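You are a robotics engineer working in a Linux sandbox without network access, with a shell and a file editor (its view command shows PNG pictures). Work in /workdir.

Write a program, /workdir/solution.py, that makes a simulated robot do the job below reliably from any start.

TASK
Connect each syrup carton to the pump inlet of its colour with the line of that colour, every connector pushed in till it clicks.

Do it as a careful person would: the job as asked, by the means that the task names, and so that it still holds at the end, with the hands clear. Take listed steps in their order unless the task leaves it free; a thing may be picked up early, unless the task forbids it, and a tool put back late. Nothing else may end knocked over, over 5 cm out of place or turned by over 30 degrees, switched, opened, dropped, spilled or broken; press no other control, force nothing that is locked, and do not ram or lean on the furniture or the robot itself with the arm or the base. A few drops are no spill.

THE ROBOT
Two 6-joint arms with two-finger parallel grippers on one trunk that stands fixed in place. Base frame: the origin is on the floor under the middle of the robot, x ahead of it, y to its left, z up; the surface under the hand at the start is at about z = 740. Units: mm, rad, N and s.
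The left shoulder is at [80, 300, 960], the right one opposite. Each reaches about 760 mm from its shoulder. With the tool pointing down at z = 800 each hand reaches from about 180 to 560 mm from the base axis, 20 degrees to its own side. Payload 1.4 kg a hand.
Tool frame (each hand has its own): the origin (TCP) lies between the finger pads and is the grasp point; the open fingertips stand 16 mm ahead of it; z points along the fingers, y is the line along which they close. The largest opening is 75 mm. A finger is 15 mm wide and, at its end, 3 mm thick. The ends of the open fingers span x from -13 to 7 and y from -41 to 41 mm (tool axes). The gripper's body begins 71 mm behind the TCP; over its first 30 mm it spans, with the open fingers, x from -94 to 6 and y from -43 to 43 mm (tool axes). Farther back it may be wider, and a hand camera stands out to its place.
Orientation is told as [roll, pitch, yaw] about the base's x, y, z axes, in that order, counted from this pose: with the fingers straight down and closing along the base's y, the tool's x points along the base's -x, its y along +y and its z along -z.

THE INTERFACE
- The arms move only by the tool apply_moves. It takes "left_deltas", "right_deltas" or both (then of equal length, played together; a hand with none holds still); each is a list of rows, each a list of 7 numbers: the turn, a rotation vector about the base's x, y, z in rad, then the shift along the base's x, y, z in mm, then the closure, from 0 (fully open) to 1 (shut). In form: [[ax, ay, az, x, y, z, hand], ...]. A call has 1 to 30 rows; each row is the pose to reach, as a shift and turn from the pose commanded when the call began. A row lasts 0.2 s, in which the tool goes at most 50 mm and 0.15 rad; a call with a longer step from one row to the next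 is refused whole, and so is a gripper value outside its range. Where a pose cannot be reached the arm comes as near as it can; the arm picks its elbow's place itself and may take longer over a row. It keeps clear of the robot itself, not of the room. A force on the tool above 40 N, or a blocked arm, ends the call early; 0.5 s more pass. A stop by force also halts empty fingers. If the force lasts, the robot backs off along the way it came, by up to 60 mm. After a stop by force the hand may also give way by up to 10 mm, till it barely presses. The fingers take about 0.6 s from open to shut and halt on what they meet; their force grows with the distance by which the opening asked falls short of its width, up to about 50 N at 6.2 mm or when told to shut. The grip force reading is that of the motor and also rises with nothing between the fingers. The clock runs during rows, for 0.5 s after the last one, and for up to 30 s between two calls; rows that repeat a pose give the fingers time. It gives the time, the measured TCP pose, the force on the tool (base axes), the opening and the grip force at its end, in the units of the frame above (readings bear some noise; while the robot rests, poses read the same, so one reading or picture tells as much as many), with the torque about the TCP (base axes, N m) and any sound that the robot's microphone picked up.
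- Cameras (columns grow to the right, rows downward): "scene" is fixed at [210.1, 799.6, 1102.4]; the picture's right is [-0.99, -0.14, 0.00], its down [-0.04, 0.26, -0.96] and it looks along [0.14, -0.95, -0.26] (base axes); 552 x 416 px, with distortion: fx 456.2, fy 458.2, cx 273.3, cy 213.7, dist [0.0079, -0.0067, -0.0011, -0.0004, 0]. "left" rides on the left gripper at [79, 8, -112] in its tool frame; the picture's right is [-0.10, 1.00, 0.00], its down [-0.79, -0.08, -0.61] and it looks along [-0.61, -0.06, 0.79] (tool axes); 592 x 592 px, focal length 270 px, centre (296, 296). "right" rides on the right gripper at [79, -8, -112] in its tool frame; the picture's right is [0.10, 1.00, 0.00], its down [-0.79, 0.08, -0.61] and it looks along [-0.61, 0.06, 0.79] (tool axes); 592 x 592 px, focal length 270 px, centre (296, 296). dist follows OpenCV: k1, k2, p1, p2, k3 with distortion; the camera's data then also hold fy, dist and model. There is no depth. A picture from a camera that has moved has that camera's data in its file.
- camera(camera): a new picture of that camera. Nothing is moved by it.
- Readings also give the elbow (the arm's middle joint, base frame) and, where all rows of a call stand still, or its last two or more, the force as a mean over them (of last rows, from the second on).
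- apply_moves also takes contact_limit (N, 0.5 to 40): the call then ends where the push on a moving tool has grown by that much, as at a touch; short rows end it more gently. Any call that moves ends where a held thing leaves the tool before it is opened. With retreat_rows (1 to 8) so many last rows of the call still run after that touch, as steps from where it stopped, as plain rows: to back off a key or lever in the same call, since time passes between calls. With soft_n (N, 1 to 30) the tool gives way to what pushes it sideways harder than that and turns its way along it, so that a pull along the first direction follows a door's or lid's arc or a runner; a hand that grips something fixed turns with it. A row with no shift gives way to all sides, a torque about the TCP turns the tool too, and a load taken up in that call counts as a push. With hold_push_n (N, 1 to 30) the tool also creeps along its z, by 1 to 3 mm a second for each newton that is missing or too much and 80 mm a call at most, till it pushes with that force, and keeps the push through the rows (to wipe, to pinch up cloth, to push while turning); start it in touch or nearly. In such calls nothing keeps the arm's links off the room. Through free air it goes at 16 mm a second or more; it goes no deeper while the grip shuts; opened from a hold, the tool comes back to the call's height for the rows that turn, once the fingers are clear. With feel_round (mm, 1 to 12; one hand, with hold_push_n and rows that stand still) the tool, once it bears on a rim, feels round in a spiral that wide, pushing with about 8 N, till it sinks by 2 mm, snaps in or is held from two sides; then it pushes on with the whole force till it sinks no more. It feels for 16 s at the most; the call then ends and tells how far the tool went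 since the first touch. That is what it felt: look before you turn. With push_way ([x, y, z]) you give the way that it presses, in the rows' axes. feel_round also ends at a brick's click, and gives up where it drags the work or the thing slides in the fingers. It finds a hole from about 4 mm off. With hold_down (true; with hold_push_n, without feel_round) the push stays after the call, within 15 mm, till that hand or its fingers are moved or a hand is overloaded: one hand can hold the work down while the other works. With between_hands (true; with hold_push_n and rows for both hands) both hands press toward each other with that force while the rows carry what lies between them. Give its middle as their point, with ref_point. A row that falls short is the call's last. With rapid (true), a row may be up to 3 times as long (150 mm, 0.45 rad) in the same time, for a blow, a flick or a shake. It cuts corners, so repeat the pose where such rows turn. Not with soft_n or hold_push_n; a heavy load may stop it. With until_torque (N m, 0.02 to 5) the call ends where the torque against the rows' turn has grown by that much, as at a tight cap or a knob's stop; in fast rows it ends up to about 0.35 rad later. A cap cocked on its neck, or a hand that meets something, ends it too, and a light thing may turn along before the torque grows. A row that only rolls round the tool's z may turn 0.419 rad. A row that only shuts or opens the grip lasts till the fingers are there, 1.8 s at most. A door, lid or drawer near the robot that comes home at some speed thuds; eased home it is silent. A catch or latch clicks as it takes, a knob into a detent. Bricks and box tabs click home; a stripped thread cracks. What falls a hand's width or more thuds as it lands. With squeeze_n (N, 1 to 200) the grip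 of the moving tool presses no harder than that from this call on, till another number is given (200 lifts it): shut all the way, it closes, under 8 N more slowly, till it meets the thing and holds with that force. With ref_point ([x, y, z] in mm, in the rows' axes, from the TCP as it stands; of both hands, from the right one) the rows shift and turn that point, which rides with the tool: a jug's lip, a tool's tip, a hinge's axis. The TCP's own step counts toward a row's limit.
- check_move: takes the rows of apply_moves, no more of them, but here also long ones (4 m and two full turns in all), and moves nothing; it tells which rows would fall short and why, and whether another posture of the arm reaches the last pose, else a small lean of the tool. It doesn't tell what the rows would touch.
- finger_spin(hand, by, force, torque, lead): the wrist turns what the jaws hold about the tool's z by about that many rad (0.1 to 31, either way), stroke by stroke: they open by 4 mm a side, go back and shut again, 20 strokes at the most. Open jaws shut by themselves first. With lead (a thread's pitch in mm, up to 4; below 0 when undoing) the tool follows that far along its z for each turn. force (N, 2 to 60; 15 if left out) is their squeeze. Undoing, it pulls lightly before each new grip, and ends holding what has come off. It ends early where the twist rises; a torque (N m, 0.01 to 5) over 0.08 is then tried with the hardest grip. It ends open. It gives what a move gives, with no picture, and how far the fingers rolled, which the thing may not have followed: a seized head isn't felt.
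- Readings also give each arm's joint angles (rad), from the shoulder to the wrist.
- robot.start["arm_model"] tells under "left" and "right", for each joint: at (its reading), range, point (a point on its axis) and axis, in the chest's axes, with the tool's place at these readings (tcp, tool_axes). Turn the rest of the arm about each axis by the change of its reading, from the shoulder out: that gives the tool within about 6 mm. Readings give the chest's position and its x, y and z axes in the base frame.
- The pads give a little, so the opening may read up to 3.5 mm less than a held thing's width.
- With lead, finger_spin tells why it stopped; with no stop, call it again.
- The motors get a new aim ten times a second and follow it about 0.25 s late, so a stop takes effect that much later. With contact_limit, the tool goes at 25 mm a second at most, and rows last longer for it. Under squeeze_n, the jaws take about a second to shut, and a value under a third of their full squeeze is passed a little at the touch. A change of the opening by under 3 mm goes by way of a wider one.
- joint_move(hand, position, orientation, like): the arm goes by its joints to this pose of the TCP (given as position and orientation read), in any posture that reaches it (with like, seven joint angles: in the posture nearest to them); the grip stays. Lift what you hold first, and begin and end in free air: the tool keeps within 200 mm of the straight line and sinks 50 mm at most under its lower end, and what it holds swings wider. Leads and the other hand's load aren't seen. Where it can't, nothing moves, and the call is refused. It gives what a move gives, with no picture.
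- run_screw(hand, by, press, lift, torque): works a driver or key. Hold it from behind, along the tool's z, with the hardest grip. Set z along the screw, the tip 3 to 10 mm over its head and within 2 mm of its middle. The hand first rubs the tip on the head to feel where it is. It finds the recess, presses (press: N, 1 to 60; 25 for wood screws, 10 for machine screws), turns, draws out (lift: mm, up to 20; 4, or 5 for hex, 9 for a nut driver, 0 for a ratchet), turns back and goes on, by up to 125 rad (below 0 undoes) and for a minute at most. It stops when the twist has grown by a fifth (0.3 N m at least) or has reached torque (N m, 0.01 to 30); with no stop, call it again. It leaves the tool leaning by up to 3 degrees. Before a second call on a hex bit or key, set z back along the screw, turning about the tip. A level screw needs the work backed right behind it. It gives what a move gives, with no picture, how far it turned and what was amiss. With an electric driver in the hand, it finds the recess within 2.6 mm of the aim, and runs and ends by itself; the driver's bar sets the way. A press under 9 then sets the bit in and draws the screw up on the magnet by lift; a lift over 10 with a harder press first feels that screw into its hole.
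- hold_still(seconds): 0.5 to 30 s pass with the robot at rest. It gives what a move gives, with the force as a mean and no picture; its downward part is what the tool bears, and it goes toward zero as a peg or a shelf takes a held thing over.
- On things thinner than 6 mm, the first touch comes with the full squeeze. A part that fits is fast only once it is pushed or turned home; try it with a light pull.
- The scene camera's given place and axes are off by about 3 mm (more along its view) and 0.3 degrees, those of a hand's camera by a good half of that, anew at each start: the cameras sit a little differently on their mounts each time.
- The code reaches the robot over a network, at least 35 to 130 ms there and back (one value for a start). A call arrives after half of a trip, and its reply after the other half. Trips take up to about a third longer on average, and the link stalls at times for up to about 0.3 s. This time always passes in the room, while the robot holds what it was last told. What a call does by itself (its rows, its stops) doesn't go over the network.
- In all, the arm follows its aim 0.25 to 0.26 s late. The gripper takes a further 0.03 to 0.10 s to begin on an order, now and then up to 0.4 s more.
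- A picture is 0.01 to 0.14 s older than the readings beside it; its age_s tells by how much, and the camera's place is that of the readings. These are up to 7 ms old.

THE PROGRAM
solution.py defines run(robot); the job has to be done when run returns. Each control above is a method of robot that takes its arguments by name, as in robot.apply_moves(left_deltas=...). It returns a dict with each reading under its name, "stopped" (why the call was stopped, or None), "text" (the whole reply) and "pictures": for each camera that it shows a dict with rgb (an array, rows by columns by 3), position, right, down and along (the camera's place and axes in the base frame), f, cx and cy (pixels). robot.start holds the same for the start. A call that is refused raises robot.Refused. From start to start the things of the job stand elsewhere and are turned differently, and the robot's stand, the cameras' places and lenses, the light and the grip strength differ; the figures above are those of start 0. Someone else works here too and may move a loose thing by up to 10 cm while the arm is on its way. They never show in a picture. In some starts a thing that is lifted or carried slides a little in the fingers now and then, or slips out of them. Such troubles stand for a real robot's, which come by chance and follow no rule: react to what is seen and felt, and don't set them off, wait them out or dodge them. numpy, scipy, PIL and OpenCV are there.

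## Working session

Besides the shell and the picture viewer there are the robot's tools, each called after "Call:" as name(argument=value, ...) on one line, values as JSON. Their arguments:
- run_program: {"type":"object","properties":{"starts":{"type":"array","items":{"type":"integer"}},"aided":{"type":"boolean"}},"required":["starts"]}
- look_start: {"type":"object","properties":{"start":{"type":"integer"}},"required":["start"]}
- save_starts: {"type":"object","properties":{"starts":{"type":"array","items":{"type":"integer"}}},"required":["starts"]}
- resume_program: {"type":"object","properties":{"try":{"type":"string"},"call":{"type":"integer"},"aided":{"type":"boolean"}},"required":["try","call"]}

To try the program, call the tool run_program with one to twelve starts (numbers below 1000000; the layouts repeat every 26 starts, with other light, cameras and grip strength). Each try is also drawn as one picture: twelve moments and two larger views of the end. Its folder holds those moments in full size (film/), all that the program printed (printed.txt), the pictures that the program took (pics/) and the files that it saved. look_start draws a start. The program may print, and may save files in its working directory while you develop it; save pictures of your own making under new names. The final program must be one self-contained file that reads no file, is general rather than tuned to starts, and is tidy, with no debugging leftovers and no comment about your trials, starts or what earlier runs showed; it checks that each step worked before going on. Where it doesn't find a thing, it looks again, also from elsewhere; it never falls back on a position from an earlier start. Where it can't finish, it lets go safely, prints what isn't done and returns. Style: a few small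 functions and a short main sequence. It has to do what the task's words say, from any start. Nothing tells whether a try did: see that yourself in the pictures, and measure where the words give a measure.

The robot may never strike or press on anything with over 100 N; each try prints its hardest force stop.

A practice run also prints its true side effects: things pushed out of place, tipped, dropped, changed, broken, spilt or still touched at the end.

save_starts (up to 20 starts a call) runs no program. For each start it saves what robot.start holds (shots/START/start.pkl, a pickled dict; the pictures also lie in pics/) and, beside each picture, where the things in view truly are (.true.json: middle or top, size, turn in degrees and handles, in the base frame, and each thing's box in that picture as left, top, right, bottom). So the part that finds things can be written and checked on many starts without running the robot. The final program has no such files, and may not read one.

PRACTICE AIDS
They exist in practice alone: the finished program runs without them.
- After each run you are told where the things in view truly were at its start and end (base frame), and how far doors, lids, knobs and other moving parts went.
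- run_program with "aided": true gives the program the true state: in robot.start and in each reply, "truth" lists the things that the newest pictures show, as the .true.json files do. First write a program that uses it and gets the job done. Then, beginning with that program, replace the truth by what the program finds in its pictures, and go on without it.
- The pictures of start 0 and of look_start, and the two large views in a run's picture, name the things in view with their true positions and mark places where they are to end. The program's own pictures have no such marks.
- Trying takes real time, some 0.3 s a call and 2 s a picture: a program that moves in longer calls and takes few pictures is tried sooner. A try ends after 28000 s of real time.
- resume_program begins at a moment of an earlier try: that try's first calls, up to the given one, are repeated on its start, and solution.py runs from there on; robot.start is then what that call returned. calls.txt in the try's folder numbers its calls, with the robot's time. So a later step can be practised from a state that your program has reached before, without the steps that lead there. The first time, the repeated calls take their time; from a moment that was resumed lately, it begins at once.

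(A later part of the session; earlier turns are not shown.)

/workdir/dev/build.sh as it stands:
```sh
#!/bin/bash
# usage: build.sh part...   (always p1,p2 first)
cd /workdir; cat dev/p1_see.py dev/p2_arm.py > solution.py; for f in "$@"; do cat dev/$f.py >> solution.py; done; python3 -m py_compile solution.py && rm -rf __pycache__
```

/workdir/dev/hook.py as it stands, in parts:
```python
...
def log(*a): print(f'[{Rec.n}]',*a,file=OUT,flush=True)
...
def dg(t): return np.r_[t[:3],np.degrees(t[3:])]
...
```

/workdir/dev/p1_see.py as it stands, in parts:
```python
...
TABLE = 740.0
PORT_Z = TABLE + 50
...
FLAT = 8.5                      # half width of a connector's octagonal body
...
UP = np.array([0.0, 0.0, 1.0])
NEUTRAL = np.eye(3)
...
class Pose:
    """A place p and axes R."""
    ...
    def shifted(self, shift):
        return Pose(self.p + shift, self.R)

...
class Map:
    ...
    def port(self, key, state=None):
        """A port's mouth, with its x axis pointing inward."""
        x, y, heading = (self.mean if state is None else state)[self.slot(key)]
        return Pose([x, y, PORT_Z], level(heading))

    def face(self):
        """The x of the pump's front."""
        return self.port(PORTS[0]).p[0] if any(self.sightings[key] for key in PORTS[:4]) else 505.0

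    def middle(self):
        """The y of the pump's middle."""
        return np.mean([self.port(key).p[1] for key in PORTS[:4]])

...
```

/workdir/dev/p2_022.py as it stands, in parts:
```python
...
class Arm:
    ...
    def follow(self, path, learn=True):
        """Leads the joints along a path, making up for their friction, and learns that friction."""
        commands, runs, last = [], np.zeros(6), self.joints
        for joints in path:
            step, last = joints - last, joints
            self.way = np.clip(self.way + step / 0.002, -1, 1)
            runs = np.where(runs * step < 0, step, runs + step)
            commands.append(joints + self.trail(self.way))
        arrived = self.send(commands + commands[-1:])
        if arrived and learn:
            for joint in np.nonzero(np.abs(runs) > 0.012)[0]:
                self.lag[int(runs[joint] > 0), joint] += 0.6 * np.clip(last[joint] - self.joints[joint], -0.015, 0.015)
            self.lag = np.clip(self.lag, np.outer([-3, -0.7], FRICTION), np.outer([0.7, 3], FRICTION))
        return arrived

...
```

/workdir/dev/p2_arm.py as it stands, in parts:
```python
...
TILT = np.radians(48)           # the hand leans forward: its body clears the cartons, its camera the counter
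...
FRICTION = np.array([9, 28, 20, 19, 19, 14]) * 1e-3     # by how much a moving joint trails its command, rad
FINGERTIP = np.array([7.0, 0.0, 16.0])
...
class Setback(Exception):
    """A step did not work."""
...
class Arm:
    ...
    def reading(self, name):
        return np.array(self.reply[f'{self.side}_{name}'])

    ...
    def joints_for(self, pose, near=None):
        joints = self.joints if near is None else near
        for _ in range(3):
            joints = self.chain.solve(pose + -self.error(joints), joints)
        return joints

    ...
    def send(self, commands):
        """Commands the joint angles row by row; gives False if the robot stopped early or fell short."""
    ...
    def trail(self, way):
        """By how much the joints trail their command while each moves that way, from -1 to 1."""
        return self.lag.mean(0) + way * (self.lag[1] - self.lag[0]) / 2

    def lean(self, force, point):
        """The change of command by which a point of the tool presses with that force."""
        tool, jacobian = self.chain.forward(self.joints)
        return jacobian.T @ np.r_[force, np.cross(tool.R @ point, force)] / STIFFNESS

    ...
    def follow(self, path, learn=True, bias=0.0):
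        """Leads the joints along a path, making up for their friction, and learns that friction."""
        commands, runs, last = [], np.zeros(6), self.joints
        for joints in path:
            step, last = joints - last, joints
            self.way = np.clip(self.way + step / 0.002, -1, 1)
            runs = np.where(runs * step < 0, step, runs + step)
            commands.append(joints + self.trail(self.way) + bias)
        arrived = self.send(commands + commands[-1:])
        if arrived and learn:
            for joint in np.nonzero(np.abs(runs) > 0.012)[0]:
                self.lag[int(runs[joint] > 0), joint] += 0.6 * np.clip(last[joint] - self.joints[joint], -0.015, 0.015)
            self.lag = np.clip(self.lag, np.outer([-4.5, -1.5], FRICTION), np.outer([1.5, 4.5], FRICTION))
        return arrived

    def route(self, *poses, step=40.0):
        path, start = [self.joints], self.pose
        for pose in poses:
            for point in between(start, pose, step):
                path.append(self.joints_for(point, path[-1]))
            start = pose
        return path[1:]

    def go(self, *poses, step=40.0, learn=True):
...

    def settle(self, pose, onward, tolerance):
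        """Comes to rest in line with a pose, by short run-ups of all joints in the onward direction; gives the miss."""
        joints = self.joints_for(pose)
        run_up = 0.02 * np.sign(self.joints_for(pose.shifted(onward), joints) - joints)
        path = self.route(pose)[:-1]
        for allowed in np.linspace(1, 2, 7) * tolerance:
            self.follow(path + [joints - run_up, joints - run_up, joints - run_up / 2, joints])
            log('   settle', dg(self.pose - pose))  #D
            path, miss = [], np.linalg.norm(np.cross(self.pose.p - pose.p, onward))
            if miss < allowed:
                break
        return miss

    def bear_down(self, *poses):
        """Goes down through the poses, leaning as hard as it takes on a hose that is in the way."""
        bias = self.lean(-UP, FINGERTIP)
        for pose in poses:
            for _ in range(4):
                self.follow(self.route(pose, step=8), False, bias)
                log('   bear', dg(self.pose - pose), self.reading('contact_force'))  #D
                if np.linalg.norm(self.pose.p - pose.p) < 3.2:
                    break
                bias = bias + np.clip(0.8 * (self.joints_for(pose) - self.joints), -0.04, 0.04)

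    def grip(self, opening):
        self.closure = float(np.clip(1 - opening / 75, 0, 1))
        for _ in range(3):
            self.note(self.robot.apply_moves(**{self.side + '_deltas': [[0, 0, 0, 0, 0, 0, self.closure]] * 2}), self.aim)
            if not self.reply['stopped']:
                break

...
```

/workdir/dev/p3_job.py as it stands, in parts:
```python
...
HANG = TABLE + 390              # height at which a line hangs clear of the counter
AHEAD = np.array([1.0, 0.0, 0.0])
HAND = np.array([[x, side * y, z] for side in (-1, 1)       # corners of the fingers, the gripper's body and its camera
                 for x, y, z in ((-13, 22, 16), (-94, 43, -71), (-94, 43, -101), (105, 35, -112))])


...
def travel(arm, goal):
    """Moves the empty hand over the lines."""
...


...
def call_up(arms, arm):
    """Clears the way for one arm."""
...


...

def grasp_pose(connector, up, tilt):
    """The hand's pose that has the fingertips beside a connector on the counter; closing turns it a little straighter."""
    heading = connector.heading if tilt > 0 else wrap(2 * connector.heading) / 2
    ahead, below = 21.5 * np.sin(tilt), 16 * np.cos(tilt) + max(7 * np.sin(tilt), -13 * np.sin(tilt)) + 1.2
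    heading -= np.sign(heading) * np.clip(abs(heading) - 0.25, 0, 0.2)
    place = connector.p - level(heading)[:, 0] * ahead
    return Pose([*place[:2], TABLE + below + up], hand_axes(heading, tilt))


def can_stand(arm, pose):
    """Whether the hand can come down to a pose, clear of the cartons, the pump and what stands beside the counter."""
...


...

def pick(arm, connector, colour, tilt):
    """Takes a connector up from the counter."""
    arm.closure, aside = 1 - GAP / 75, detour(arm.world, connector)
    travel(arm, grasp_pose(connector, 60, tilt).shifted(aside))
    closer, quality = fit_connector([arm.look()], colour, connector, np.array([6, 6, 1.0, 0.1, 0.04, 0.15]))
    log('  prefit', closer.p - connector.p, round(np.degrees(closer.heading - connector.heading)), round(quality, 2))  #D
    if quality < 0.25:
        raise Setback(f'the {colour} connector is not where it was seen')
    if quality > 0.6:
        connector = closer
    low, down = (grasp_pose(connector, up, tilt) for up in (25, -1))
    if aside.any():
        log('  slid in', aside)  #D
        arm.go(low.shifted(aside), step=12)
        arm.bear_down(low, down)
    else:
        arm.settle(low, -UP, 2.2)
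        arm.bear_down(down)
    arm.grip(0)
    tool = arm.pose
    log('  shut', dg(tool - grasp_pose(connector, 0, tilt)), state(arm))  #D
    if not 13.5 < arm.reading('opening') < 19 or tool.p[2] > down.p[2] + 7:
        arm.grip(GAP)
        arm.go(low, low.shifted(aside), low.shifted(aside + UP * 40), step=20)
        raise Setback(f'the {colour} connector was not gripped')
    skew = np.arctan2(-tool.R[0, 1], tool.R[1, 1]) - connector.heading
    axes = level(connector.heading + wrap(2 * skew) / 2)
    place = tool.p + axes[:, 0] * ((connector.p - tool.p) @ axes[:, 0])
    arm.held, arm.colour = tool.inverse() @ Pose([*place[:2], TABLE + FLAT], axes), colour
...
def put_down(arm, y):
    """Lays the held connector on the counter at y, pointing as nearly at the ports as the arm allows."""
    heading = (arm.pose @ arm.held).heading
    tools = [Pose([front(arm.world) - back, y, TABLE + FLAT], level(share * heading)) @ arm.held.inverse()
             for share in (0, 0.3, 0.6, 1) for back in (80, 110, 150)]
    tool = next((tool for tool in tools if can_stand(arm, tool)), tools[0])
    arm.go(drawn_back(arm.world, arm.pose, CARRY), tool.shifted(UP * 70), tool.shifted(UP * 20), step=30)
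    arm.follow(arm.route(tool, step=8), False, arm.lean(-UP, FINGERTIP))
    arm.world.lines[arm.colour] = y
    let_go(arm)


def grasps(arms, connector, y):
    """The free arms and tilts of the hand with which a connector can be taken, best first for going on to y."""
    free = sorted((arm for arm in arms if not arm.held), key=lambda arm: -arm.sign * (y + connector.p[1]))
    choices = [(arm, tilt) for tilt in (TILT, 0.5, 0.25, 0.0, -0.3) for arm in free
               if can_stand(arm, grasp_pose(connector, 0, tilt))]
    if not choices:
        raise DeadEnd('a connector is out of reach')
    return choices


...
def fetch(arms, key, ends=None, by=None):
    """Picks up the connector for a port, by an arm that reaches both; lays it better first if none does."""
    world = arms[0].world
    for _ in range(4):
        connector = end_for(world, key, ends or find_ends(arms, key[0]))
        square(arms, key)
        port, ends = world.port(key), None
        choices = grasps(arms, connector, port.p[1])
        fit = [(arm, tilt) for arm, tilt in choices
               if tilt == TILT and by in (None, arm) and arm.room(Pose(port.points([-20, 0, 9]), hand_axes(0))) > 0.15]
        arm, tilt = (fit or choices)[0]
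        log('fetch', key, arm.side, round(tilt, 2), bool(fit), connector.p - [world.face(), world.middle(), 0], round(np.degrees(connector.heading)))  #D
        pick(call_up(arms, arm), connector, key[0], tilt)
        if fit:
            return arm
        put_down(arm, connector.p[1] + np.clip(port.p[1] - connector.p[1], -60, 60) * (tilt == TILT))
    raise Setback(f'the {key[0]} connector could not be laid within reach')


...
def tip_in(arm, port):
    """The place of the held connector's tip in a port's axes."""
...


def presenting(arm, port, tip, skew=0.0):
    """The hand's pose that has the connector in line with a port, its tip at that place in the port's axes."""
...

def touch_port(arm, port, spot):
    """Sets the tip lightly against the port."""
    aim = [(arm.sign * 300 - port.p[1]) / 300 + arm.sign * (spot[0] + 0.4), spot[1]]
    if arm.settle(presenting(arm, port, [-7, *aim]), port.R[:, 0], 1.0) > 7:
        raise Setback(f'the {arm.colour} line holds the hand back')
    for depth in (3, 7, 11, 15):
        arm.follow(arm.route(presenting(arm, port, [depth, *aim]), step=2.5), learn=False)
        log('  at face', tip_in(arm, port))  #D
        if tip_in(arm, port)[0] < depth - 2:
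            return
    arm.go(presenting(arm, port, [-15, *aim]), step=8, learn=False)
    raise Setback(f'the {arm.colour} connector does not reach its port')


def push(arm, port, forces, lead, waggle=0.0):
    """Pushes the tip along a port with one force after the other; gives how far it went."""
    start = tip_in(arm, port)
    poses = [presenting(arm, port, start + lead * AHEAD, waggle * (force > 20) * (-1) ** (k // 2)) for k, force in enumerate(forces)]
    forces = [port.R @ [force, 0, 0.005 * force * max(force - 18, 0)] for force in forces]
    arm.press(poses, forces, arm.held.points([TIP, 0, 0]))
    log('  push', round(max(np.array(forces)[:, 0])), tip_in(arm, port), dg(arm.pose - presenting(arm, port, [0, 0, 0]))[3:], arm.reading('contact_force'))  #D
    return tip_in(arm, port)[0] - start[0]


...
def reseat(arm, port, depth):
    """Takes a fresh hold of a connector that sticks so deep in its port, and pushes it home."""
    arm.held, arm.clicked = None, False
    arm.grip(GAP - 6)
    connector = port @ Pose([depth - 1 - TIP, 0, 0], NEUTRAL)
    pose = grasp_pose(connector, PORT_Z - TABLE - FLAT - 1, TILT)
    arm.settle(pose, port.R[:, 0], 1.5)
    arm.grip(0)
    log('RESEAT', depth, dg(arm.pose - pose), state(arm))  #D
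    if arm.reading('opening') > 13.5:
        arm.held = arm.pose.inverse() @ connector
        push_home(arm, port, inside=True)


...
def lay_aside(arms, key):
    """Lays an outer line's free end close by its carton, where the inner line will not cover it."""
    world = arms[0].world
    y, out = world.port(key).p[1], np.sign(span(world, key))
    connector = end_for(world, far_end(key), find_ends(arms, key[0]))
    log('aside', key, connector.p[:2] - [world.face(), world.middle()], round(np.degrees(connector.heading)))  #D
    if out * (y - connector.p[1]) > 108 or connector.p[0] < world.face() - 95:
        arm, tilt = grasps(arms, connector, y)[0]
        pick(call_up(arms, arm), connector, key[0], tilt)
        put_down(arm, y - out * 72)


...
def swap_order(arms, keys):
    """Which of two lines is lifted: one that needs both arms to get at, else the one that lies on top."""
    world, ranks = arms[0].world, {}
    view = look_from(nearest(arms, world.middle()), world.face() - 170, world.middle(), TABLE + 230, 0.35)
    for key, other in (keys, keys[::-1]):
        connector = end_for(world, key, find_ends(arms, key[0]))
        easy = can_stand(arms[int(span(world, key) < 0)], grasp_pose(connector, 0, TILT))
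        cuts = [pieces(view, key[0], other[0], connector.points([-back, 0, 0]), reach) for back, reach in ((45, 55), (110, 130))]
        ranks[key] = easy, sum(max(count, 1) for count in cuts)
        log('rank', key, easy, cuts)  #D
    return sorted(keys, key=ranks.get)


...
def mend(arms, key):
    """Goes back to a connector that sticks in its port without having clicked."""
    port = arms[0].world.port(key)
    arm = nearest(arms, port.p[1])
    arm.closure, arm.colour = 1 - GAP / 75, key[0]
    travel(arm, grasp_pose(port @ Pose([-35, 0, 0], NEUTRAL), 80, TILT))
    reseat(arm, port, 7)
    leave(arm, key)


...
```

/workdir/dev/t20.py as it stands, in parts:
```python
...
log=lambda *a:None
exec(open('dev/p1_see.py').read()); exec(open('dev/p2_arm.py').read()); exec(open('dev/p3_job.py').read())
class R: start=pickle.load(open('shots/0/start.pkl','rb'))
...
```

```bash
cd /workdir && cp dev/p2_arm.py dev/p2_024.py && cp dev/p3_job.py dev/p3_024.py && python3 - <<'E'
import re
p=open('dev/p2_arm.py').read()
p=p.replace("np.outer([-4.5, -1.5], FRICTION), np.outer([1.5, 4.5], FRICTION)","np.outer([-3, -0.7], FRICTION), np.outer([0.7, 3], FRICTION)")
p=p.replace("""        path = self.route(pose)[:-1]
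        for allowed in np.linspace(1, 2, 7) * tolerance:
""","""        path, lag = self.route(pose)[:-1], self.lag.copy()
        for allowed in np.linspace(1, 2, 6) * tolerance:
""")
p=p.replace("""            if miss < allowed:
                break
        return miss
""","""            if miss < allowed:
                return miss
        self.lag = lag      # what held the hand was not friction
        return miss
""")
a=p.index("    def bear_down"); b=p.index("    def grip")
p=p[:a]+'''    def bear(self, *poses):
        """Goes through the poses, leaning on a hose that is in the way; gives that lean."""
        bias = np.zeros(6)
        for pose in poses:
            for _ in range(4):
                arrived = self.follow(self.route(pose, step=8), False, bias)
                log('   bear', dg(self.pose - pose), self.reading('contact_force'))  #D
                if not arrived or np.linalg.norm(self.reading('contact_force')) > 18:
                    return 0 * bias
                if np.linalg.norm(self.pose.p - pose.p) < 3.2:
                    break
                bias += np.clip(0.7 * (self.joints_for(pose) - self.joints), -0.03, 0.03)
        return bias

    def touch_down(self, pose, bias=0.0):
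        """Lowers the fingertips onto the counter."""
        path = self.route(pose, step=8)
        if self.follow(path, False, bias):
            self.send([path[-1] + self.trail(self.way) + bias + self.lean(-UP, FINGERTIP)] * 2)

'''+p[b:]
open('dev/p2_arm.py','w').write(p)

p=open('dev/p3_job.py').read()
def rep(a,b):
    global p
    assert p.count(a)==1,(a,p.count(a)); p=p.replace(a,b)
rep('''AHEAD = np.array([1.0, 0.0, 0.0])
''','''AHEAD = np.array([1.0, 0.0, 0.0])
# Ways to take a connector, best first: the hand's tilt, and by how much the closing fingers turn it straighter.
STYLES = [(TILT, 0.2), (0.5, 0.2), (0.25, 0.2), (0.0, 0.2), (-0.3, 0.2), (TILT, 0.5), (0.5, 0.5)]
''')
rep('''def grasp_pose(connector, up, tilt):
    """The hand's pose that has the fingertips beside a connector on the counter; closing turns it a little straighter."""
    heading =''','''def grasp_pose(connector, up, style=STYLES[0]):
    """The hand's pose that has the fingertips beside a connector on the counter, or so far above that."""
    tilt, slack = style
    heading =''')
rep("np.clip(abs(heading) - 0.25, 0, 0.2)","np.clip(abs(heading) + slack - 0.45, 0, slack)")
rep("def pick(arm, connector, colour, tilt):","def pick(arm, connector, colour, style):")
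rep("travel(arm, grasp_pose(connector, 60, tilt).shifted(aside))","travel(arm, grasp_pose(connector, 60, style).shifted(aside))")
rep("""    low, down = (grasp_pose(connector, up, tilt) for up in (25, -1))
""","""    low, near, down = (grasp_pose(connector, up, style) for up in (25, 5, -1))
""")
rep("        arm.bear_down(low, down)\n","        arm.touch_down(down, arm.bear(low, near))\n")
rep("        arm.bear_down(down)\n","        arm.touch_down(down)\n")
rep("dg(tool - grasp_pose(connector, 0, tilt))","dg(tool - grasp_pose(connector, 0, style))")
rep("""    heading = (arm.pose @ arm.held).heading
""","""    heading, y = (arm.pose @ arm.held).heading, arm.world.middle() + np.clip(y - arm.world.middle(), -310, 310)
""")
rep("    arm.follow(arm.route(tool, step=8), False, arm.lean(-UP, FINGERTIP))\n","    arm.touch_down(tool)\n")
rep('"""The free arms and tilts of the hand with which','"""The free arms and the styles with which')
rep("""    choices = [(arm, tilt) for tilt in (TILT, 0.5, 0.25, 0.0, -0.3) for arm in free
               if can_stand(arm, grasp_pose(connector, 0, tilt))]
""","""    choices = [(arm, style) for style in STYLES for arm in free if can_stand(arm, grasp_pose(connector, 0, style))]
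""")
rep("""        fit = [(arm, tilt) for arm, tilt in choices
               if tilt == TILT and by in (None, arm)""","""        fit = [(arm, style) for arm, style in choices
               if style == STYLES[0] and by in (None, arm)""")
rep("        arm, tilt = (fit or choices)[0]\n","        arm, style = (fit or choices)[0]\n")
rep("arm.side, round(tilt, 2), bool(fit)","arm.side, np.round(style, 2), bool(fit)")
rep("""        pick(call_up(arms, arm), connector, key[0], tilt)
        if fit:""","""        pick(call_up(arms, arm), connector, key[0], style)
        if fit:""")
rep("-60, 60) * (tilt == TILT))","-60, 60) * (style[0] == TILT))")
rep("""        arm, tilt = grasps(arms, connector, y)[0]
        pick(call_up(arms, arm), connector, key[0], tilt)""","""        arm, style = grasps(arms, connector, y)[0]
        pick(call_up(arms, arm), connector, key[0], style)""")
rep("if out * (y - connector.p[1]) > 108 or connector.p[0] < world.face() - 95:","if out * (y - connector.p[1]) > 108 or not 50 < world.face() - connector.p[0] < 95:")
rep("grasp_pose(connector, PORT_Z - TABLE - FLAT - 1, TILT)","grasp_pose(connector, PORT_Z - TABLE - FLAT - 1)")
rep("grasp_pose(connector, 0, TILT))\n        cuts","grasp_pose(connector, 0))\n        cuts")
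rep("NEUTRAL), 80, TILT))","NEUTRAL), 80))")
a=p.index("def touch_port"); b=p.index("def push(")
p=p[:a]+'''def advance(arm, port, aim):
    """Moves the tip straight ahead till something holds it; gives how deep it then is."""
    for depth in (3, 7, 11, 15):
        arm.follow(arm.route(presenting(arm, port, [depth, *aim]), step=2.5), learn=False)
        log('  at face', tip_in(arm, port))  #D
        if tip_in(arm, port)[0] < depth - 2:
            return tip_in(arm, port)[0]
    arm.go(presenting(arm, port, [-15, *aim]), step=8, learn=False)
    raise Setback(f'the {arm.colour} connector does not reach its port')


def touch_port(arm, port, spot):
    """Sets the tip lightly against the port; a touch that comes early tells that the connector stands farther out."""
    aim = [(arm.sign * 300 - port.p[1]) / 300 + arm.sign * (spot[0] + 0.4), spot[1]]
    for _ in range(2):
        miss = arm.settle(presenting(arm, port, [-7, *aim]), port.R[:, 0], 1.0)
        depth = tip_in(arm, port)[0]
        if depth > -10:
            if miss > 7:
                break
            depth = advance(arm, port, aim)
            if depth > -5:
                return
        log('EARLY', depth)  #D
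        arm.held = arm.held @ Pose(-depth * AHEAD, NEUTRAL)
        arm.go(presenting(arm, port, [-15, *aim]), step=8, learn=False)
    raise Setback(f'the {arm.colour} line holds the hand back')


'''+p[b:]
open('dev/p3_job.py','w').write(p)
E
grep -n "tilt" dev/p3_job.py; dev/build.sh hook p3_job tail && echo ok
```

```text
9:# Ways to take a connector, best first: the hand's tilt, and by how much the closing fingers turn it straighter.
63:def look_from(arm, x, y, z=TABLE + 150, tilt=0.5):
68:    travel(arm, Pose([x, y, z], hand_axes(heading, tilt)))
77:        for x, y, z, heading, tilt in ((330, 230, 950, 0, 0.45), (350, -20, 880, 0.3, 0.65), (380, 150, 830, -0.3, TILT)):
78:            arm.go(Pose([x, arm.sign * y, z], hand_axes(arm.sign * heading, tilt)))
162:    tilt, slack = style
163:    heading = connector.heading if tilt > 0 else wrap(2 * connector.heading) / 2
164:    ahead, below = 21.5 * np.sin(tilt), 16 * np.cos(tilt) + max(7 * np.sin(tilt), -13 * np.sin(tilt)) + 1.2
167:    return Pose([*place[:2], TABLE + below + up], hand_axes(heading, tilt))
315:    tilt = np.arctan2(arm.held.R[2, 0], -arm.held.R[2, 2])
316:    excess = tilt - np.clip(tilt, TILT - 0.03, TILT + 0.04)
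ok
```

```bash
cd /workdir && cat > dev/final.sh <<'E'
#!/bin/bash
# tidy build: strips the dev-only lines
cd /workdir; cat dev/p1_see.py dev/p2_arm.py dev/p3_job.py | grep -v '#D$' > ${1:-solution.py}; python3 -m py_compile ${1:-solution.py} && rm -rf __pycache__; grep -nE "\blog\(|\bsave\(|truth|tru\(" ${1:-solution.py}; wc -l ${1:-solution.py}
E
chmod +x dev/final.sh; dev/final.sh /tmp/f.py; python3 -m pyflakes /tmp/f.py 2>&1 | head
```

```text
313:        light = np.log(view.at(places.reshape(len(changes), -1, 3)) + 0.06).reshape(places.shape)
1325 /tmp/f.py
python3.13: No module named pyflakes
```

Call:
run_program(starts=[79,80,84,85,86,87,88,90,93,97,98,103], aided=true)

```text
start 79: the program ran to its end; ended at 569 s after 375 calls; force stops 1, the hardest at 40 N; side effects: none; picture: runs/025_start79/film.png
truly, at the start (base frame, mm): red syrup line middle [277.0, 145.0, 743.0]; red connector middle [333.0, 244.0, 748.0], turned 129.0 degrees; red connector middle [386.0, 178.0, 748.0], turned 129.0 degrees; green syrup line middle [319.0, -45.0, 744.0]; green connector middle [428.0, -12.0, 748.0], turned 85.0 degrees; green connector middle [421.0, -96.0, 748.0], turned 85.0 degrees; orange syrup line middle [367.0, 28.0, 752.0]; orange connector middle [483.0, 46.0, 748.0], turned 122.0 degrees; orange connector middle [439.0, 117.0, 748.0], turned 121.0 degrees; yellow syrup line middle [311.0, -223.0, 744.0]; yellow connector middle [384.0, -310.0, 748.0], turned 62.0 degrees; yellow connector middle [424.0, -236.0, 748.0], turned 62.0 degrees; cranberry syrup carton middle [596.0, 288.0, 820.0], turned -87.0 degrees; napkin caddy middle [467.0, 482.0, 758.0], turned -90.0 degrees; lime syrup carton middle [586.0, 150.0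, 820.0], turned -88.0 degrees; orange syrup carton middle [602.0, -203.0, 820.0], turned -90.0 degrees
truly, at the end (base frame, mm): red syrup line middle [435.0, 148.0, 780.0]; red connector middle [517.0, 289.0, 790.0], turned 93.0 degrees; red connector middle [518.0, 9.0, 790.0], turned 88.0 degrees; green syrup line middle [415.0, 109.0, 769.0]; green connector middle [519.0, 154.0, 789.0], turned 91.0 degrees; green connector middle [518.0, 64.0, 790.0], turned 90.0 degrees; orange syrup line middle [411.0, -149.0, 773.0]; orange connector middle [518.0, -202.0, 789.0], turned 89.0 degrees; orange connector middle [519.0, -104.0, 790.0], turned 90.0 degrees; yellow syrup line middle [431.0, -182.0, 785.0]; yellow connector middle [519.0, -314.0, 790.0], turned 88.0 degrees; yellow connector middle [518.0, -48.0, 790.0], turned 92.0 degrees; valve sleeve middle [322.0, -522.0, 760.0], turned 90.0 degrees; valve piston middle [427.0, -522.0, 768.0], turned 90.0 degrees; valve sleeve middle [322.0, -577.0, 760.0], turned 90.0 degrees; napkin caddy middle [467.0, 482.0, 758.0], turned -90.0 degrees
All eight connectors clicked in.

start 80: the program ran to its end; ended at 500 s after 323 calls; force stops 0; side effects: none; picture: runs/025_start80/film.png
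truly, at the start (base frame, mm): red syrup line middle [318.0, 182.0, 744.0]; red connector middle [416.0, 238.0, 748.0], turned 98.0 degrees; red connector middle [428.0, 155.0, 748.0], turned 98.0 degrees; green syrup line middle [293.0, -122.0, 745.0]; green connector middle [410.0, -112.0, 749.0], turned 75.0 degrees; green connector middle [379.0, -196.0, 748.0], turned 72.0 degrees; orange syrup line middle [286.0, -14.0, 746.0]; orange connector middle [397.0, -9.0, 748.0], turned 114.0 degrees; orange connector middle [368.0, 65.0, 748.0], turned 113.0 degrees; yellow syrup line middle [244.0, -335.0, 744.0]; yellow connector middle [356.0, -312.0, 748.0], turned 123.0 degrees; yellow connector middle [310.0, -242.0, 748.0], turned 123.0 degrees; cranberry syrup carton middle [552.0, 275.0, 820.0], turned -90.0 degrees; orange syrup carton middle [552.0, -203.0, 820.0], turned -90.0 degrees; lime syrup carton middle [552.0, 163.0, 820.0], turned -90.0 degrees; napkin caddy middle [417.0, 482.0, 758.0], turned -90.0 degrees
truly, at the end (base frame, mm): red syrup line middle [380.0, 142.0, 779.0]; red connector middle [467.0, 275.0, 790.0], turned 93.0 degrees; red connector middle [468.0, 9.0, 790.0], turned 88.0 degrees; green syrup line middle [365.0, 108.0, 764.0]; green connector middle [468.0, 162.0, 789.0], turned 91.0 degrees; green connector middle [468.0, 64.0, 790.0], turned 90.0 degrees; orange syrup line middle [365.0, -153.0, 771.0]; orange connector middle [469.0, -203.0, 789.0], turned 90.0 degrees; orange connector middle [468.0, -104.0, 790.0], turned 90.0 degrees; yellow syrup line middle [380.0, -181.0, 780.0]; yellow connector middle [467.0, -314.0, 790.0], turned 87.0 degrees; yellow connector middle [468.0, -49.0, 790.0], turned 92.0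 degrees; valve piston middle [377.0, -522.0, 768.0], turned 90.0 degrees; valve sleeve middle [272.0, -522.0, 760.0], turned 90.0 degrees; napkin caddy middle [417.0, 482.0, 758.0], turned -90.0 degrees; valve piston middle [377.0, -577.0, 768.0], turned 90.0 degrees
All eight connectors clicked in.

start 84: the program ran to its end; ended at 543 s after 349 calls; force stops 1, the hardest at 40 N; side effects: none; picture: runs/025_start84/film.png
truly, at the start (base frame, mm): red syrup line middle [258.0, 183.0, 743.0]; red connector middle [336.0, 260.0, 748.0], turned 112.0 degrees; red connector middle [373.0, 191.0, 749.0], turned 114.0 degrees; green syrup line middle [291.0, -34.0, 744.0]; green connector middle [403.0, -15.0, 748.0], turned 78.0 degrees; green connector middle [385.0, -98.0, 748.0], turned 78.0 degrees; orange syrup line middle [350.0, 166.0, 744.0]; orange connector middle [432.0, 88.0, 748.0], turned 69.0 degrees; orange connector middle [463.0, 166.0, 748.0], turned 68.0 degrees; yellow syrup line middle [357.0, -255.0, 744.0]; yellow connector middle [469.0, -277.0, 748.0], turned 101.0 degrees; yellow connector middle [454.0, -194.0, 748.0], turned 101.0 degrees; valve sleeve middle [322.0, -522.0, 760.0], turned 90.0 degrees; valve sleeve middle [322.0, -577.0, 760.0], turned 90.0 degrees; valve piston middle [427.0, -522.0, 768.0], turned 90.0 degrees; valve sleeve middle [322.0, -632.0, 760.0], turned 90.0 degrees
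truly, at the end (base frame, mm): red syrup line middle [432.0, 141.0, 779.0]; red connector middle [519.0, 274.0, 790.0], turned 92.0 degrees; red connector middle [518.0, 9.0, 790.0], turned 89.0 degrees; green syrup line middle [415.0, 111.0, 769.0]; green connector middle [519.0, 159.0, 789.0], turned 91.0 degrees; green connector middle [518.0, 64.0, 789.0], turned 90.0 degrees; orange syrup line middle [415.0, -150.0, 768.0]; orange connector middle [518.0, -202.0, 789.0], turned 89.0 degrees; orange connector middle [518.0, -104.0, 789.0], turned 90.0 degrees; yellow syrup line middle [432.0, -181.0, 780.0]; yellow connector middle [519.0, -314.0, 790.0], turned 88.0 degrees; yellow connector middle [518.0, -49.0, 790.0], turned 91.0 degrees; valve sleeve middle [322.0, -522.0, 760.0], turned 90.0 degrees; valve piston middle [427.0, -522.0, 768.0], turned 90.0 degrees; valve sleeve middle [322.0, -577.0, 760.0], turned 90.0 degrees; napkin caddy middle [467.0, 482.0, 758.0], turned -90.0 degrees
All eight connectors clicked in.

start 85: the program ran to its end; ended at 497 s after 332 calls; force stops 0; side effects: none; picture: runs/025_start85/film.png
truly, at the start (base frame, mm): red syrup line middle [267.0, 245.0, 743.0]; red connector middle [380.0, 242.0, 748.0], turned 67.0 degrees; red connector middle [347.0, 165.0, 748.0], turned 67.0 degrees; green syrup line middle [315.0, -136.0, 746.0]; green connector middle [407.0, -71.0, 748.0], turned 104.0 degrees; green connector middle [427.0, -146.0, 748.0], turned 106.0 degrees; orange syrup line middle [370.0, 85.0, 744.0]; orange connector middle [463.0, 24.0, 748.0], turned 76.0 degrees; orange connector middle [484.0, 106.0, 748.0], turned 75.0 degrees; yellow syrup line middle [280.0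, -202.0, 744.0]; yellow connector middle [353.0, -285.0, 748.0], turned 64.0 degrees; yellow connector middle [394.0, -216.0, 749.0], turned 62.0 degrees; orange syrup carton middle [602.0, -203.0, 820.0], turned -90.0 degrees; tonic syrup carton middle [602.0, -315.0, 820.0], turned -90.0 degrees; lime syrup carton middle [602.0, 163.0, 820.0], turned -90.0 degrees; cranberry syrup carton middle [602.0, 275.0, 820.0], turned -90.0 degrees
truly, at the end (base frame, mm): red syrup line middle [432.0, 141.0, 780.0]; red connector middle [519.0, 274.0, 790.0], turned 93.0 degrees; red connector middle [518.0, 9.0, 790.0], turned 89.0 degrees; green syrup line middle [415.0, 112.0, 769.0]; green connector middle [519.0, 163.0, 789.0], turned 91.0 degrees; green connector middle [518.0, 64.0, 790.0], turned 90.0 degrees; orange syrup line middle [415.0, -157.0, 769.0]; orange connector middle [519.0, -202.0, 789.0], turned 89.0 degrees; orange connector middle [518.0, -104.0, 790.0], turned 90.0 degrees; yellow syrup line middle [432.0, -181.0, 780.0]; yellow connector middle [519.0, -314.0, 790.0], turned 88.0 degrees; yellow connector middle [518.0, -48.0, 790.0], turned 91.0 degrees; valve sleeve middle [322.0, -522.0, 760.0], turned 90.0 degrees; valve piston middle [427.0, -522.0, 768.0], turned 90.0 degrees; napkin caddy middle [467.0, 482.0, 758.0], turned -90.0 degrees; valve sleeve middle [322.0, -577.0, 760.0], turned 90.0 degrees
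the green line is caught
All eight connectors clicked in.

start 86: the program ran to its end; ended at 517 s after 333 calls; force stops 1, the hardest at 40 N; side effects: none; picture: runs/025_start86/film.png
truly, at the start (base frame, mm): red syrup line middle [335.0, 257.0, 744.0]; red connector middle [435.0, 310.0, 748.0], turned 96.0 degrees; red connector middle [444.0, 227.0, 748.0], turned 96.0 degrees; green syrup line middle [331.0, -32.0, 745.0]; green connector middle [431.0, 19.0, 749.0], turned 94.0 degrees; green connector middle [442.0, -72.0, 748.0], turned 91.0 degrees; orange syrup line middle [332.0, 77.0, 746.0]; orange connector middle [444.0, 68.0, 748.0], turned 108.0 degrees; orange connector middle [420.0, 156.0, 748.0], turned 112.0 degrees; yellow syrup line middle [349.0, -250.0, 744.0]; yellow connector middle [459.0, -221.0, 748.0], turned 127.0 degrees; yellow connector middle [409.0, -154.0, 748.0], turned 127.0 degrees; valve piston middle [427.0, -472.0, 768.0], turned 90.0 degrees; tonic syrup carton middle [602.0, -265.0, 820.0], turned -90.0 degrees; valve sleeve middle [322.0, -472.0, 760.0], turned 90.0 degrees; valve piston middle [427.0, -527.0, 768.0], turned 90.0 degrees
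truly, at the end (base frame, mm): red syrup line middle [431.0, 190.0, 779.0]; red connector middle [518.0, 324.0, 790.0], turned 94.0 degrees; red connector middle [518.0, 59.0, 790.0], turned 88.0 degrees; green syrup line middle [415.0, 155.0, 769.0]; green connector middle [518.0, 200.0, 789.0], turned 91.0 degrees; green connector middle [518.0, 114.0, 790.0], turned 90.0 degrees; orange syrup line middle [415.0, -101.0, 770.0]; orange connector middle [519.0, -152.0, 789.0], turned 88.0 degrees; orange connector middle [518.0, -54.0, 790.0], turned 89.0 degrees; yellow syrup line middle [431.0, -130.0, 780.0]; yellow connector middle [519.0, -264.0, 790.0], turned 86.0 degrees; yellow connector middle [518.0, 2.0, 790.0], turned 91.0 degrees; valve sleeve middle [322.0, -472.0, 760.0], turned 90.0 degrees; valve piston middle [427.0, -472.0, 768.0], turned 90.0 degrees; valve sleeve middle [322.0, -527.0, 760.0], turned 90.0 degrees; valve piston middle [427.0, -527.0, 768.0], turned 90.0 degrees
All eight connectors clicked in.

start 87: the program ran to its end; ended at 572 s after 377 calls; force stops 0; side effects: none; picture: runs/025_start87/film.png
truly, at the start (base frame, mm): red syrup line middle [227.0, 54.0, 743.0]; red connector middle [322.0, 117.0, 748.0], turned 102.0 degrees; red connector middle [339.0, 34.0, 748.0], turned 102.0 degrees; green syrup line middle [308.0, -155.0, 744.0]; green connector middle [417.0, -141.0, 749.0], turned 73.0 degrees; green connector middle [402.0, -226.0, 748.0], turned 74.0 degrees; orange syrup line middle [338.0, -69.0, 746.0]; orange connector middle [450.0, -69.0, 748.0], turned 112.0 degrees; orange connector middle [421.0, 9.0, 748.0], turned 112.0 degrees; yellow syrup line middle [254.0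, -323.0, 744.0]; yellow connector middle [345.0, -391.0, 748.0], turned 75.0 degrees; yellow connector middle [367.0, -310.0, 748.0], turned 75.0 degrees; cranberry syrup carton middle [539.0, 231.0, 820.0], turned -86.0 degrees; napkin caddy middle [417.0, 432.0, 758.0], turned -90.0 degrees; orange syrup carton middle [538.0, -246.0, 820.0], turned -86.0 degrees; lime syrup carton middle [552.0, 113.0, 820.0], turned -90.0 degrees
truly, at the end (base frame, mm): red syrup line middle [384.0, 95.0, 780.0]; red connector middle [467.0, 235.0, 790.0], turned 93.0 degrees; red connector middle [468.0, -42.0, 790.0], turned 89.0 degrees; green syrup line middle [364.0, 63.0, 769.0]; green connector middle [466.0, 115.0, 789.0], turned 91.0 degrees; green connector middle [468.0, 14.0, 790.0], turned 90.0 degrees; orange syrup line middle [365.0, -195.0, 770.0]; orange connector middle [468.0, -241.0, 789.0], turned 89.0 degrees; orange connector middle [468.0, -153.0, 790.0], turned 89.0 degrees; yellow syrup line middle [382.0, -231.0, 780.0]; yellow connector middle [469.0, -364.0, 790.0], turned 88.0 degrees; yellow connector middle [469.0, -98.0, 790.0], turned 91.0 degrees; napkin caddy middle [417.0, 432.0, 758.0], turned -90.0 degrees; valve sleeve middle [272.0, -572.0, 760.0], turned 90.0 degrees; valve piston middle [377.0, -572.0, 768.0], turned 90.0 degrees; tonic syrup carton middle [553.0, -364.0, 820.0], turned -90.0 degrees
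All eight connectors clicked in.

start 88: the program ran to its end; ended at 495 s after 334 calls; force stops 1, the hardest at 40 N; side effects: none; picture: runs/025_start88/film.png
truly, at the start (base frame, mm): red syrup line middle [373.0, 408.0, 744.0]; red connector middle [485.0, 390.0, 748.0], turned 59.0 degrees; red connector middle [442.0, 318.0, 748.0], turned 59.0 degrees; green syrup line middle [361.0, 19.0, 748.0]; green connector middle [450.0, 87.0, 748.0], turned 105.0 degrees; green connector middle [475.0, 6.0, 748.0], turned 105.0 degrees; orange syrup line middle [330.0, 147.0, 745.0]; orange connector middle [442.0, 124.0, 750.0], turned 101.0 degrees; orange connector middle [425.0, 218.0, 748.0], turned 105.0 degrees; yellow syrup line middle [318.0, -228.0, 744.0]; yellow connector middle [428.0, -199.0, 748.0], turned 126.0 degrees; yellow connector middle [379.0, -131.0, 748.0], turned 126.0 degrees; valve piston middle [427.0, -422.0, 768.0], turned 90.0 degrees; valve sleeve middle [322.0, -422.0, 760.0], turned 90.0 degrees; valve piston middle [427.0, -477.0, 768.0], turned 90.0 degrees; tonic syrup carton middle [584.0, -212.0, 820.0], turned -90.0 degrees
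truly, at the end (base frame, mm): red syrup line middle [434.0, 245.0, 780.0]; red connector middle [519.0, 384.0, 790.0], turned 93.0 degrees; red connector middle [518.0, 108.0, 790.0], turned 89.0 degrees; green syrup line middle [414.0, 209.0, 769.0]; green connector middle [518.0, 257.0, 789.0], turned 91.0 degrees; green connector middle [518.0, 164.0, 790.0], turned 89.0 degrees; orange syrup line middle [414.0, -49.0, 769.0]; orange connector middle [518.0, -98.0, 789.0], turned 89.0 degrees; orange connector middle [518.0, -4.0, 790.0], turned 90.0 degrees; yellow syrup line middle [431.0, -80.0, 780.0]; yellow connector middle [519.0, -212.0, 790.0], turned 88.0 degrees; yellow connector middle [518.0, 51.0, 790.0], turned 92.0 degrees; valve sleeve middle [322.0, -422.0, 760.0], turned 90.0 degrees; valve sleeve middle [322.0, -477.0, 760.0], turned 90.0 degrees; valve piston middle [427.0, -422.0, 768.0], turned 90.0 degrees; valve sleeve middle [322.0, -532.0, 760.0], turned 90.0 degrees
All eight connectors clicked in.

start 90: the program ran to its end; ended at 492 s after 323 calls; force stops 0; side effects: none; picture: runs/025_start90/film.png
truly, at the start (base frame, mm): red syrup line middle [341.0, 138.0, 746.0]; red connector middle [401.0, 228.0, 748.0], turned 123.0 degrees; red connector middle [448.0, 173.0, 749.0], turned 129.0 degrees; green syrup line middle [353.0, -44.0, 744.0]; green connector middle [461.0, -24.0, 748.0], turned 77.0 degrees; green connector middle [452.0, -104.0, 748.0], turned 80.0 degrees; orange syrup line middle [351.0, 79.0, 748.0]; orange connector middle [449.0, 45.0, 749.0], turned 93.0 degrees; orange connector middle [463.0, 109.0, 748.0], turned 88.0 degrees; yellow syrup line middle [330.0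, -223.0, 744.0]; yellow connector middle [431.0, -276.0, 748.0], turned 84.0 degrees; yellow connector middle [440.0, -192.0, 748.0], turned 84.0 degrees; valve sleeve middle [322.0, -522.0, 760.0], turned 90.0 degrees; valve sleeve middle [322.0, -577.0, 760.0], turned 90.0 degrees; valve piston middle [427.0, -522.0, 768.0], turned 90.0 degrees; valve sleeve middle [322.0, -632.0, 760.0], turned 90.0 degrees
truly, at the end (base frame, mm): red syrup line middle [431.0, 141.0, 779.0]; red connector middle [518.0, 274.0, 790.0], turned 93.0 degrees; red connector middle [518.0, 9.0, 790.0], turned 88.0 degrees; green syrup line middle [415.0, 108.0, 769.0]; green connector middle [519.0, 152.0, 789.0], turned 90.0 degrees; green connector middle [518.0, 64.0, 790.0], turned 90.0 degrees; orange syrup line middle [415.0, -150.0, 768.0]; orange connector middle [518.0, -203.0, 789.0], turned 88.0 degrees; orange connector middle [518.0, -104.0, 790.0], turned 90.0 degrees; yellow syrup line middle [431.0, -180.0, 780.0]; yellow connector middle [518.0, -314.0, 790.0], turned 87.0 degrees; yellow connector middle [518.0, -48.0, 790.0], turned 91.0 degrees; valve sleeve middle [322.0, -522.0, 760.0], turned 90.0 degrees; valve piston middle [427.0, -522.0, 768.0], turned 90.0 degrees; valve sleeve middle [322.0, -577.0, 760.0], turned 90.0 degrees; napkin caddy middle [467.0, 482.0, 758.0], turned -90.0 degrees
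All eight connectors clicked in.

start 93: the program ran to its end; ended at 531 s after 333 calls; force stops 2, the hardest at 40 N; side effects: none; picture: runs/025_start93/film.png
truly, at the start (base frame, mm): red syrup line middle [256.0, 139.0, 743.0]; red connector middle [363.0, 175.0, 748.0], turned 86.0 degrees; red connector middle [359.0, 85.0, 748.0], turned 83.0 degrees; green syrup line middle [364.0, -145.0, 744.0]; green connector middle [451.0, -81.0, 748.0], turned 113.0 degrees; green connector middle [484.0, -158.0, 748.0], turned 113.0 degrees; orange syrup line middle [333.0, 89.0, 746.0]; orange connector middle [443.0, 61.0, 748.0], turned 97.0 degrees; orange connector middle [431.0, 139.0, 748.0], turned 94.0 degrees; yellow syrup line middle [263.0, -285.0, 743.0]; yellow connector middle [377.0, -294.0, 748.0], turned 107.0 degrees; yellow connector middle [352.0, -214.0, 748.0], turned 107.0 degrees; napkin caddy middle [467.0, 482.0, 758.0], turned -90.0 degrees; cranberry syrup carton middle [591.0, 281.0, 820.0], turned -92.0 degrees; orange syrup carton middle [602.0, -203.0, 820.0], turned -90.0 degrees
truly, at the end (base frame, mm): red syrup line middle [431.0, 142.0, 780.0]; red connector middle [516.0, 278.0, 790.0], turned 93.0 degrees; red connector middle [518.0, 9.0, 790.0], turned 88.0 degrees; green syrup line middle [416.0, 122.0, 769.0]; green connector middle [519.0, 149.0, 789.0], turned 90.0 degrees; green connector middle [518.0, 64.0, 789.0], turned 90.0 degrees; orange syrup line middle [415.0, -151.0, 768.0]; orange connector middle [519.0, -202.0, 789.0], turned 88.0 degrees; orange connector middle [518.0, -104.0, 790.0], turned 90.0 degrees; yellow syrup line middle [432.0, -181.0, 780.0]; yellow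 connector middle [519.0, -314.0, 790.0], turned 88.0 degrees; yellow connector middle [518.0, -48.0, 790.0], turned 92.0 degrees; valve sleeve middle [322.0, -522.0, 760.0], turned 90.0 degrees; valve piston middle [427.0, -522.0, 768.0], turned 90.0 degrees; valve sleeve middle [322.0, -577.0, 760.0], turned 90.0 degrees; napkin caddy middle [467.0, 482.0, 758.0], turned -90.0 degrees
All eight connectors clicked in.

start 97: the program ran to its end; ended at 519 s after 341 calls; force stops 2, the hardest at 40 N; side effects: none; picture: runs/025_start97/film.png
truly, at the start (base frame, mm): red syrup line middle [278.0, 125.0, 744.0]; red connector middle [390.0, 142.0, 748.0], turned 77.0 degrees; red connector middle [371.0, 60.0, 748.0], turned 77.0 degrees; green syrup line middle [296.0, -159.0, 746.0]; green connector middle [417.0, -156.0, 748.0], turned 62.0 degrees; green connector middle [378.0, -231.0, 748.0], turned 63.0 degrees; orange syrup line middle [258.0, -52.0, 744.0]; orange connector middle [359.0, -102.0, 748.0], turned 86.0 degrees; orange connector middle [366.0, -18.0, 748.0], turned 85.0 degrees; yellow syrup line middle [283.0, -383.0, 744.0]; yellow connector middle [394.0, -404.0, 748.0], turned 101.0 degrees; yellow connector middle [378.0, -321.0, 748.0], turned 101.0 degrees; napkin caddy middle [417.0, 382.0, 758.0], turned -90.0 degrees; cranberry syrup carton middle [527.0, 183.0, 820.0], turned -85.0 degrees; orange syrup carton middle [531.0, -293.0, 820.0], turned -87.0 degrees; tonic syrup carton middle [538.0, -419.0, 820.0], turned -91.0 degrees
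truly, at the end (base frame, mm): red syrup line middle [386.0, 49.0, 783.0]; red connector middle [469.0, 190.0, 790.0], turned 93.0 degrees; red connector middle [468.0, -91.0, 790.0], turned 88.0 degrees; green syrup line middle [364.0, -5.0, 771.0]; green connector middle [468.0, 58.0, 790.0], turned 90.0 degrees; green connector middle [468.0, -36.0, 790.0], turned 90.0 degrees; orange syrup line middle [365.0, -247.0, 771.0]; orange connector middle [469.0, -290.0, 790.0], turned 90.0 degrees; orange connector middle [468.0, -204.0, 790.0], turned 90.0 degrees; yellow syrup line middle [382.0, -283.0, 780.0]; yellow connector middle [469.0, -418.0, 790.0], turned 87.0 degrees; yellow connector middle [468.0, -149.0, 790.0], turned 92.0 degrees; napkin caddy middle [417.0, 382.0, 758.0], turned -90.0 degrees; tonic syrup carton middle [553.0, -419.0, 820.0], turned -90.0 degrees; orange syrup carton middle [552.0, -291.0, 820.0], turned -90.0 degrees; valve piston middle [377.0, -622.0, 768.0], turned 90.0 degrees
All eight connectors clicked in.

start 98: the program ran to its end; ended at 501 s after 333 calls; force stops 0; side effects: none; picture: runs/025_start98/film.png
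truly, at the start (base frame, mm): red syrup line middle [352.0, 185.0, 744.0]; red connector middle [456.0, 228.0, 748.0], turned 91.0 degrees; red connector middle [458.0, 144.0, 748.0], turned 91.0 degrees; green syrup line middle [342.0, -242.0, 744.0]; green connector middle [434.0, -203.0, 748.0], turned 89.0 degrees; green connector middle [456.0, -254.0, 748.0], turned 102.0 degrees; orange syrup line middle [378.0, -98.0, 744.0]; orange connector middle [494.0, -83.0, 748.0], turned 117.0 degrees; orange connector middle [453.0, -29.0, 748.0], turned 107.0 degrees; yellow syrup line middle [263.0, -335.0, 745.0]; yellow connector middle [381.0, -340.0, 748.0], turned 108.0 degrees; yellow connector middle [342.0, -247.0, 749.0], turned 118.0 degrees; napkin caddy middle [467.0, 432.0, 758.0], turned -90.0 degrees; orange syrup carton middle [594.0, -245.0, 820.0], turned -96.0 degrees; cranberry syrup carton middle [602.0, 225.0, 820.0], turned -90.0 degrees; tonic syrup carton middle [602.0, -365.0, 820.0], turned -90.0 degrees
truly, at the end (base frame, mm): red syrup line middle [432.0, 91.0, 780.0]; red connector middle [519.0, 224.0, 790.0], turned 92.0 degrees; red connector middle [518.0, -42.0, 790.0], turned 89.0 degrees; green syrup line middle [415.0, 56.0, 768.0]; green connector middle [518.0, 103.0, 789.0], turned 91.0 degrees; green connector middle [518.0, 14.0, 790.0], turned 90.0 degrees; orange syrup line middle [415.0, -202.0, 769.0]; orange connector middle [519.0, -251.0, 789.0], turned 89.0 degrees; orange connector middle [518.0, -154.0, 789.0], turned 90.0 degrees; yellow syrup line middle [431.0, -231.0, 779.0]; yellow connector middle [518.0, -363.0, 790.0], turned 87.0 degrees; yellow connector middle [518.0, -99.0, 790.0], turned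 92.0 degrees; napkin caddy middle [467.0, 432.0, 758.0], turned -90.0 degrees; valve sleeve middle [322.0, -572.0, 760.0], turned 90.0 degrees; valve piston middle [427.0, -572.0, 768.0], turned 90.0 degrees; valve sleeve middle [322.0, -627.0, 760.0], turned 90.0 degrees
All eight connectors clicked in.

start 103: the program ran to its end; ended at 660 s after 456 calls; force stops 1, the hardest at 40 N; side effects: none; picture: runs/025_start103/film.png
truly, at the start (base frame, mm): red syrup line middle [304.0, 210.0, 745.0]; red connector middle [419.0, 201.0, 748.0], turned 64.0 degrees; red connector middle [378.0, 125.0, 749.0], turned 64.0 degrees; green syrup line middle [301.0, -155.0, 746.0]; green connector middle [389.0, -74.0, 748.0], turned 114.0 degrees; green connector middle [409.0, -157.0, 748.0], turned 113.0 degrees; orange syrup line middle [365.0, 86.0, 744.0]; orange connector middle [443.0, 3.0, 748.0], turned 64.0 degrees; orange connector middle [479.0, 79.0, 748.0], turned 65.0 degrees; yellow syrup line middle [355.0, -260.0, 746.0]; yellow connector middle [440.0, -341.0, 748.0], turned 63.0 degrees; yellow connector middle [456.0, -276.0, 749.0], turned 58.0 degrees; napkin caddy middle [467.0, 432.0, 758.0], turned -90.0 degrees; cranberry syrup carton middle [602.0, 225.0, 820.0], turned -90.0 degrees; orange syrup carton middle [602.0, -253.0, 820.0], turned -90.0 degrees; lime syrup carton middle [602.0, 113.0, 820.0], turned -90.0 degrees
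truly, at the end (base frame, mm): red syrup line middle [431.0, 89.0, 779.0]; red connector middle [519.0, 224.0, 790.0], turned 93.0 degrees; red connector middle [518.0, -41.0, 790.0], turned 88.0 degrees; green syrup line middle [415.0, 60.0, 770.0]; green connector middle [518.0, 110.0, 790.0], turned 92.0 degrees; green connector middle [518.0, 14.0, 790.0], turned 90.0 degrees; orange syrup line middle [414.0, -203.0, 770.0]; orange connector middle [518.0, -253.0, 789.0], turned 89.0 degrees; orange connector middle [518.0, -154.0, 790.0], turned 90.0 degrees; yellow syrup line middle [434.0, -237.0, 780.0]; yellow connector middle [519.0, -375.0, 790.0], turned 86.0 degrees; yellow connector middle [518.0, -99.0, 790.0], turned 92.0 degrees; valve sleeve middle [322.0, -572.0, 760.0], turned 90.0 degrees; napkin caddy middle [467.0, 432.0, 758.0], turned -90.0 degrees; valve piston middle [427.0, -572.0, 768.0], turned 90.0 degrees; valve sleeve middle [322.0, -627.0, 760.0], turned 90.0 degrees
the red connector was not gripped
the red connector was not gripped
the red connector was not gripped
All eight connectors clicked in.
```

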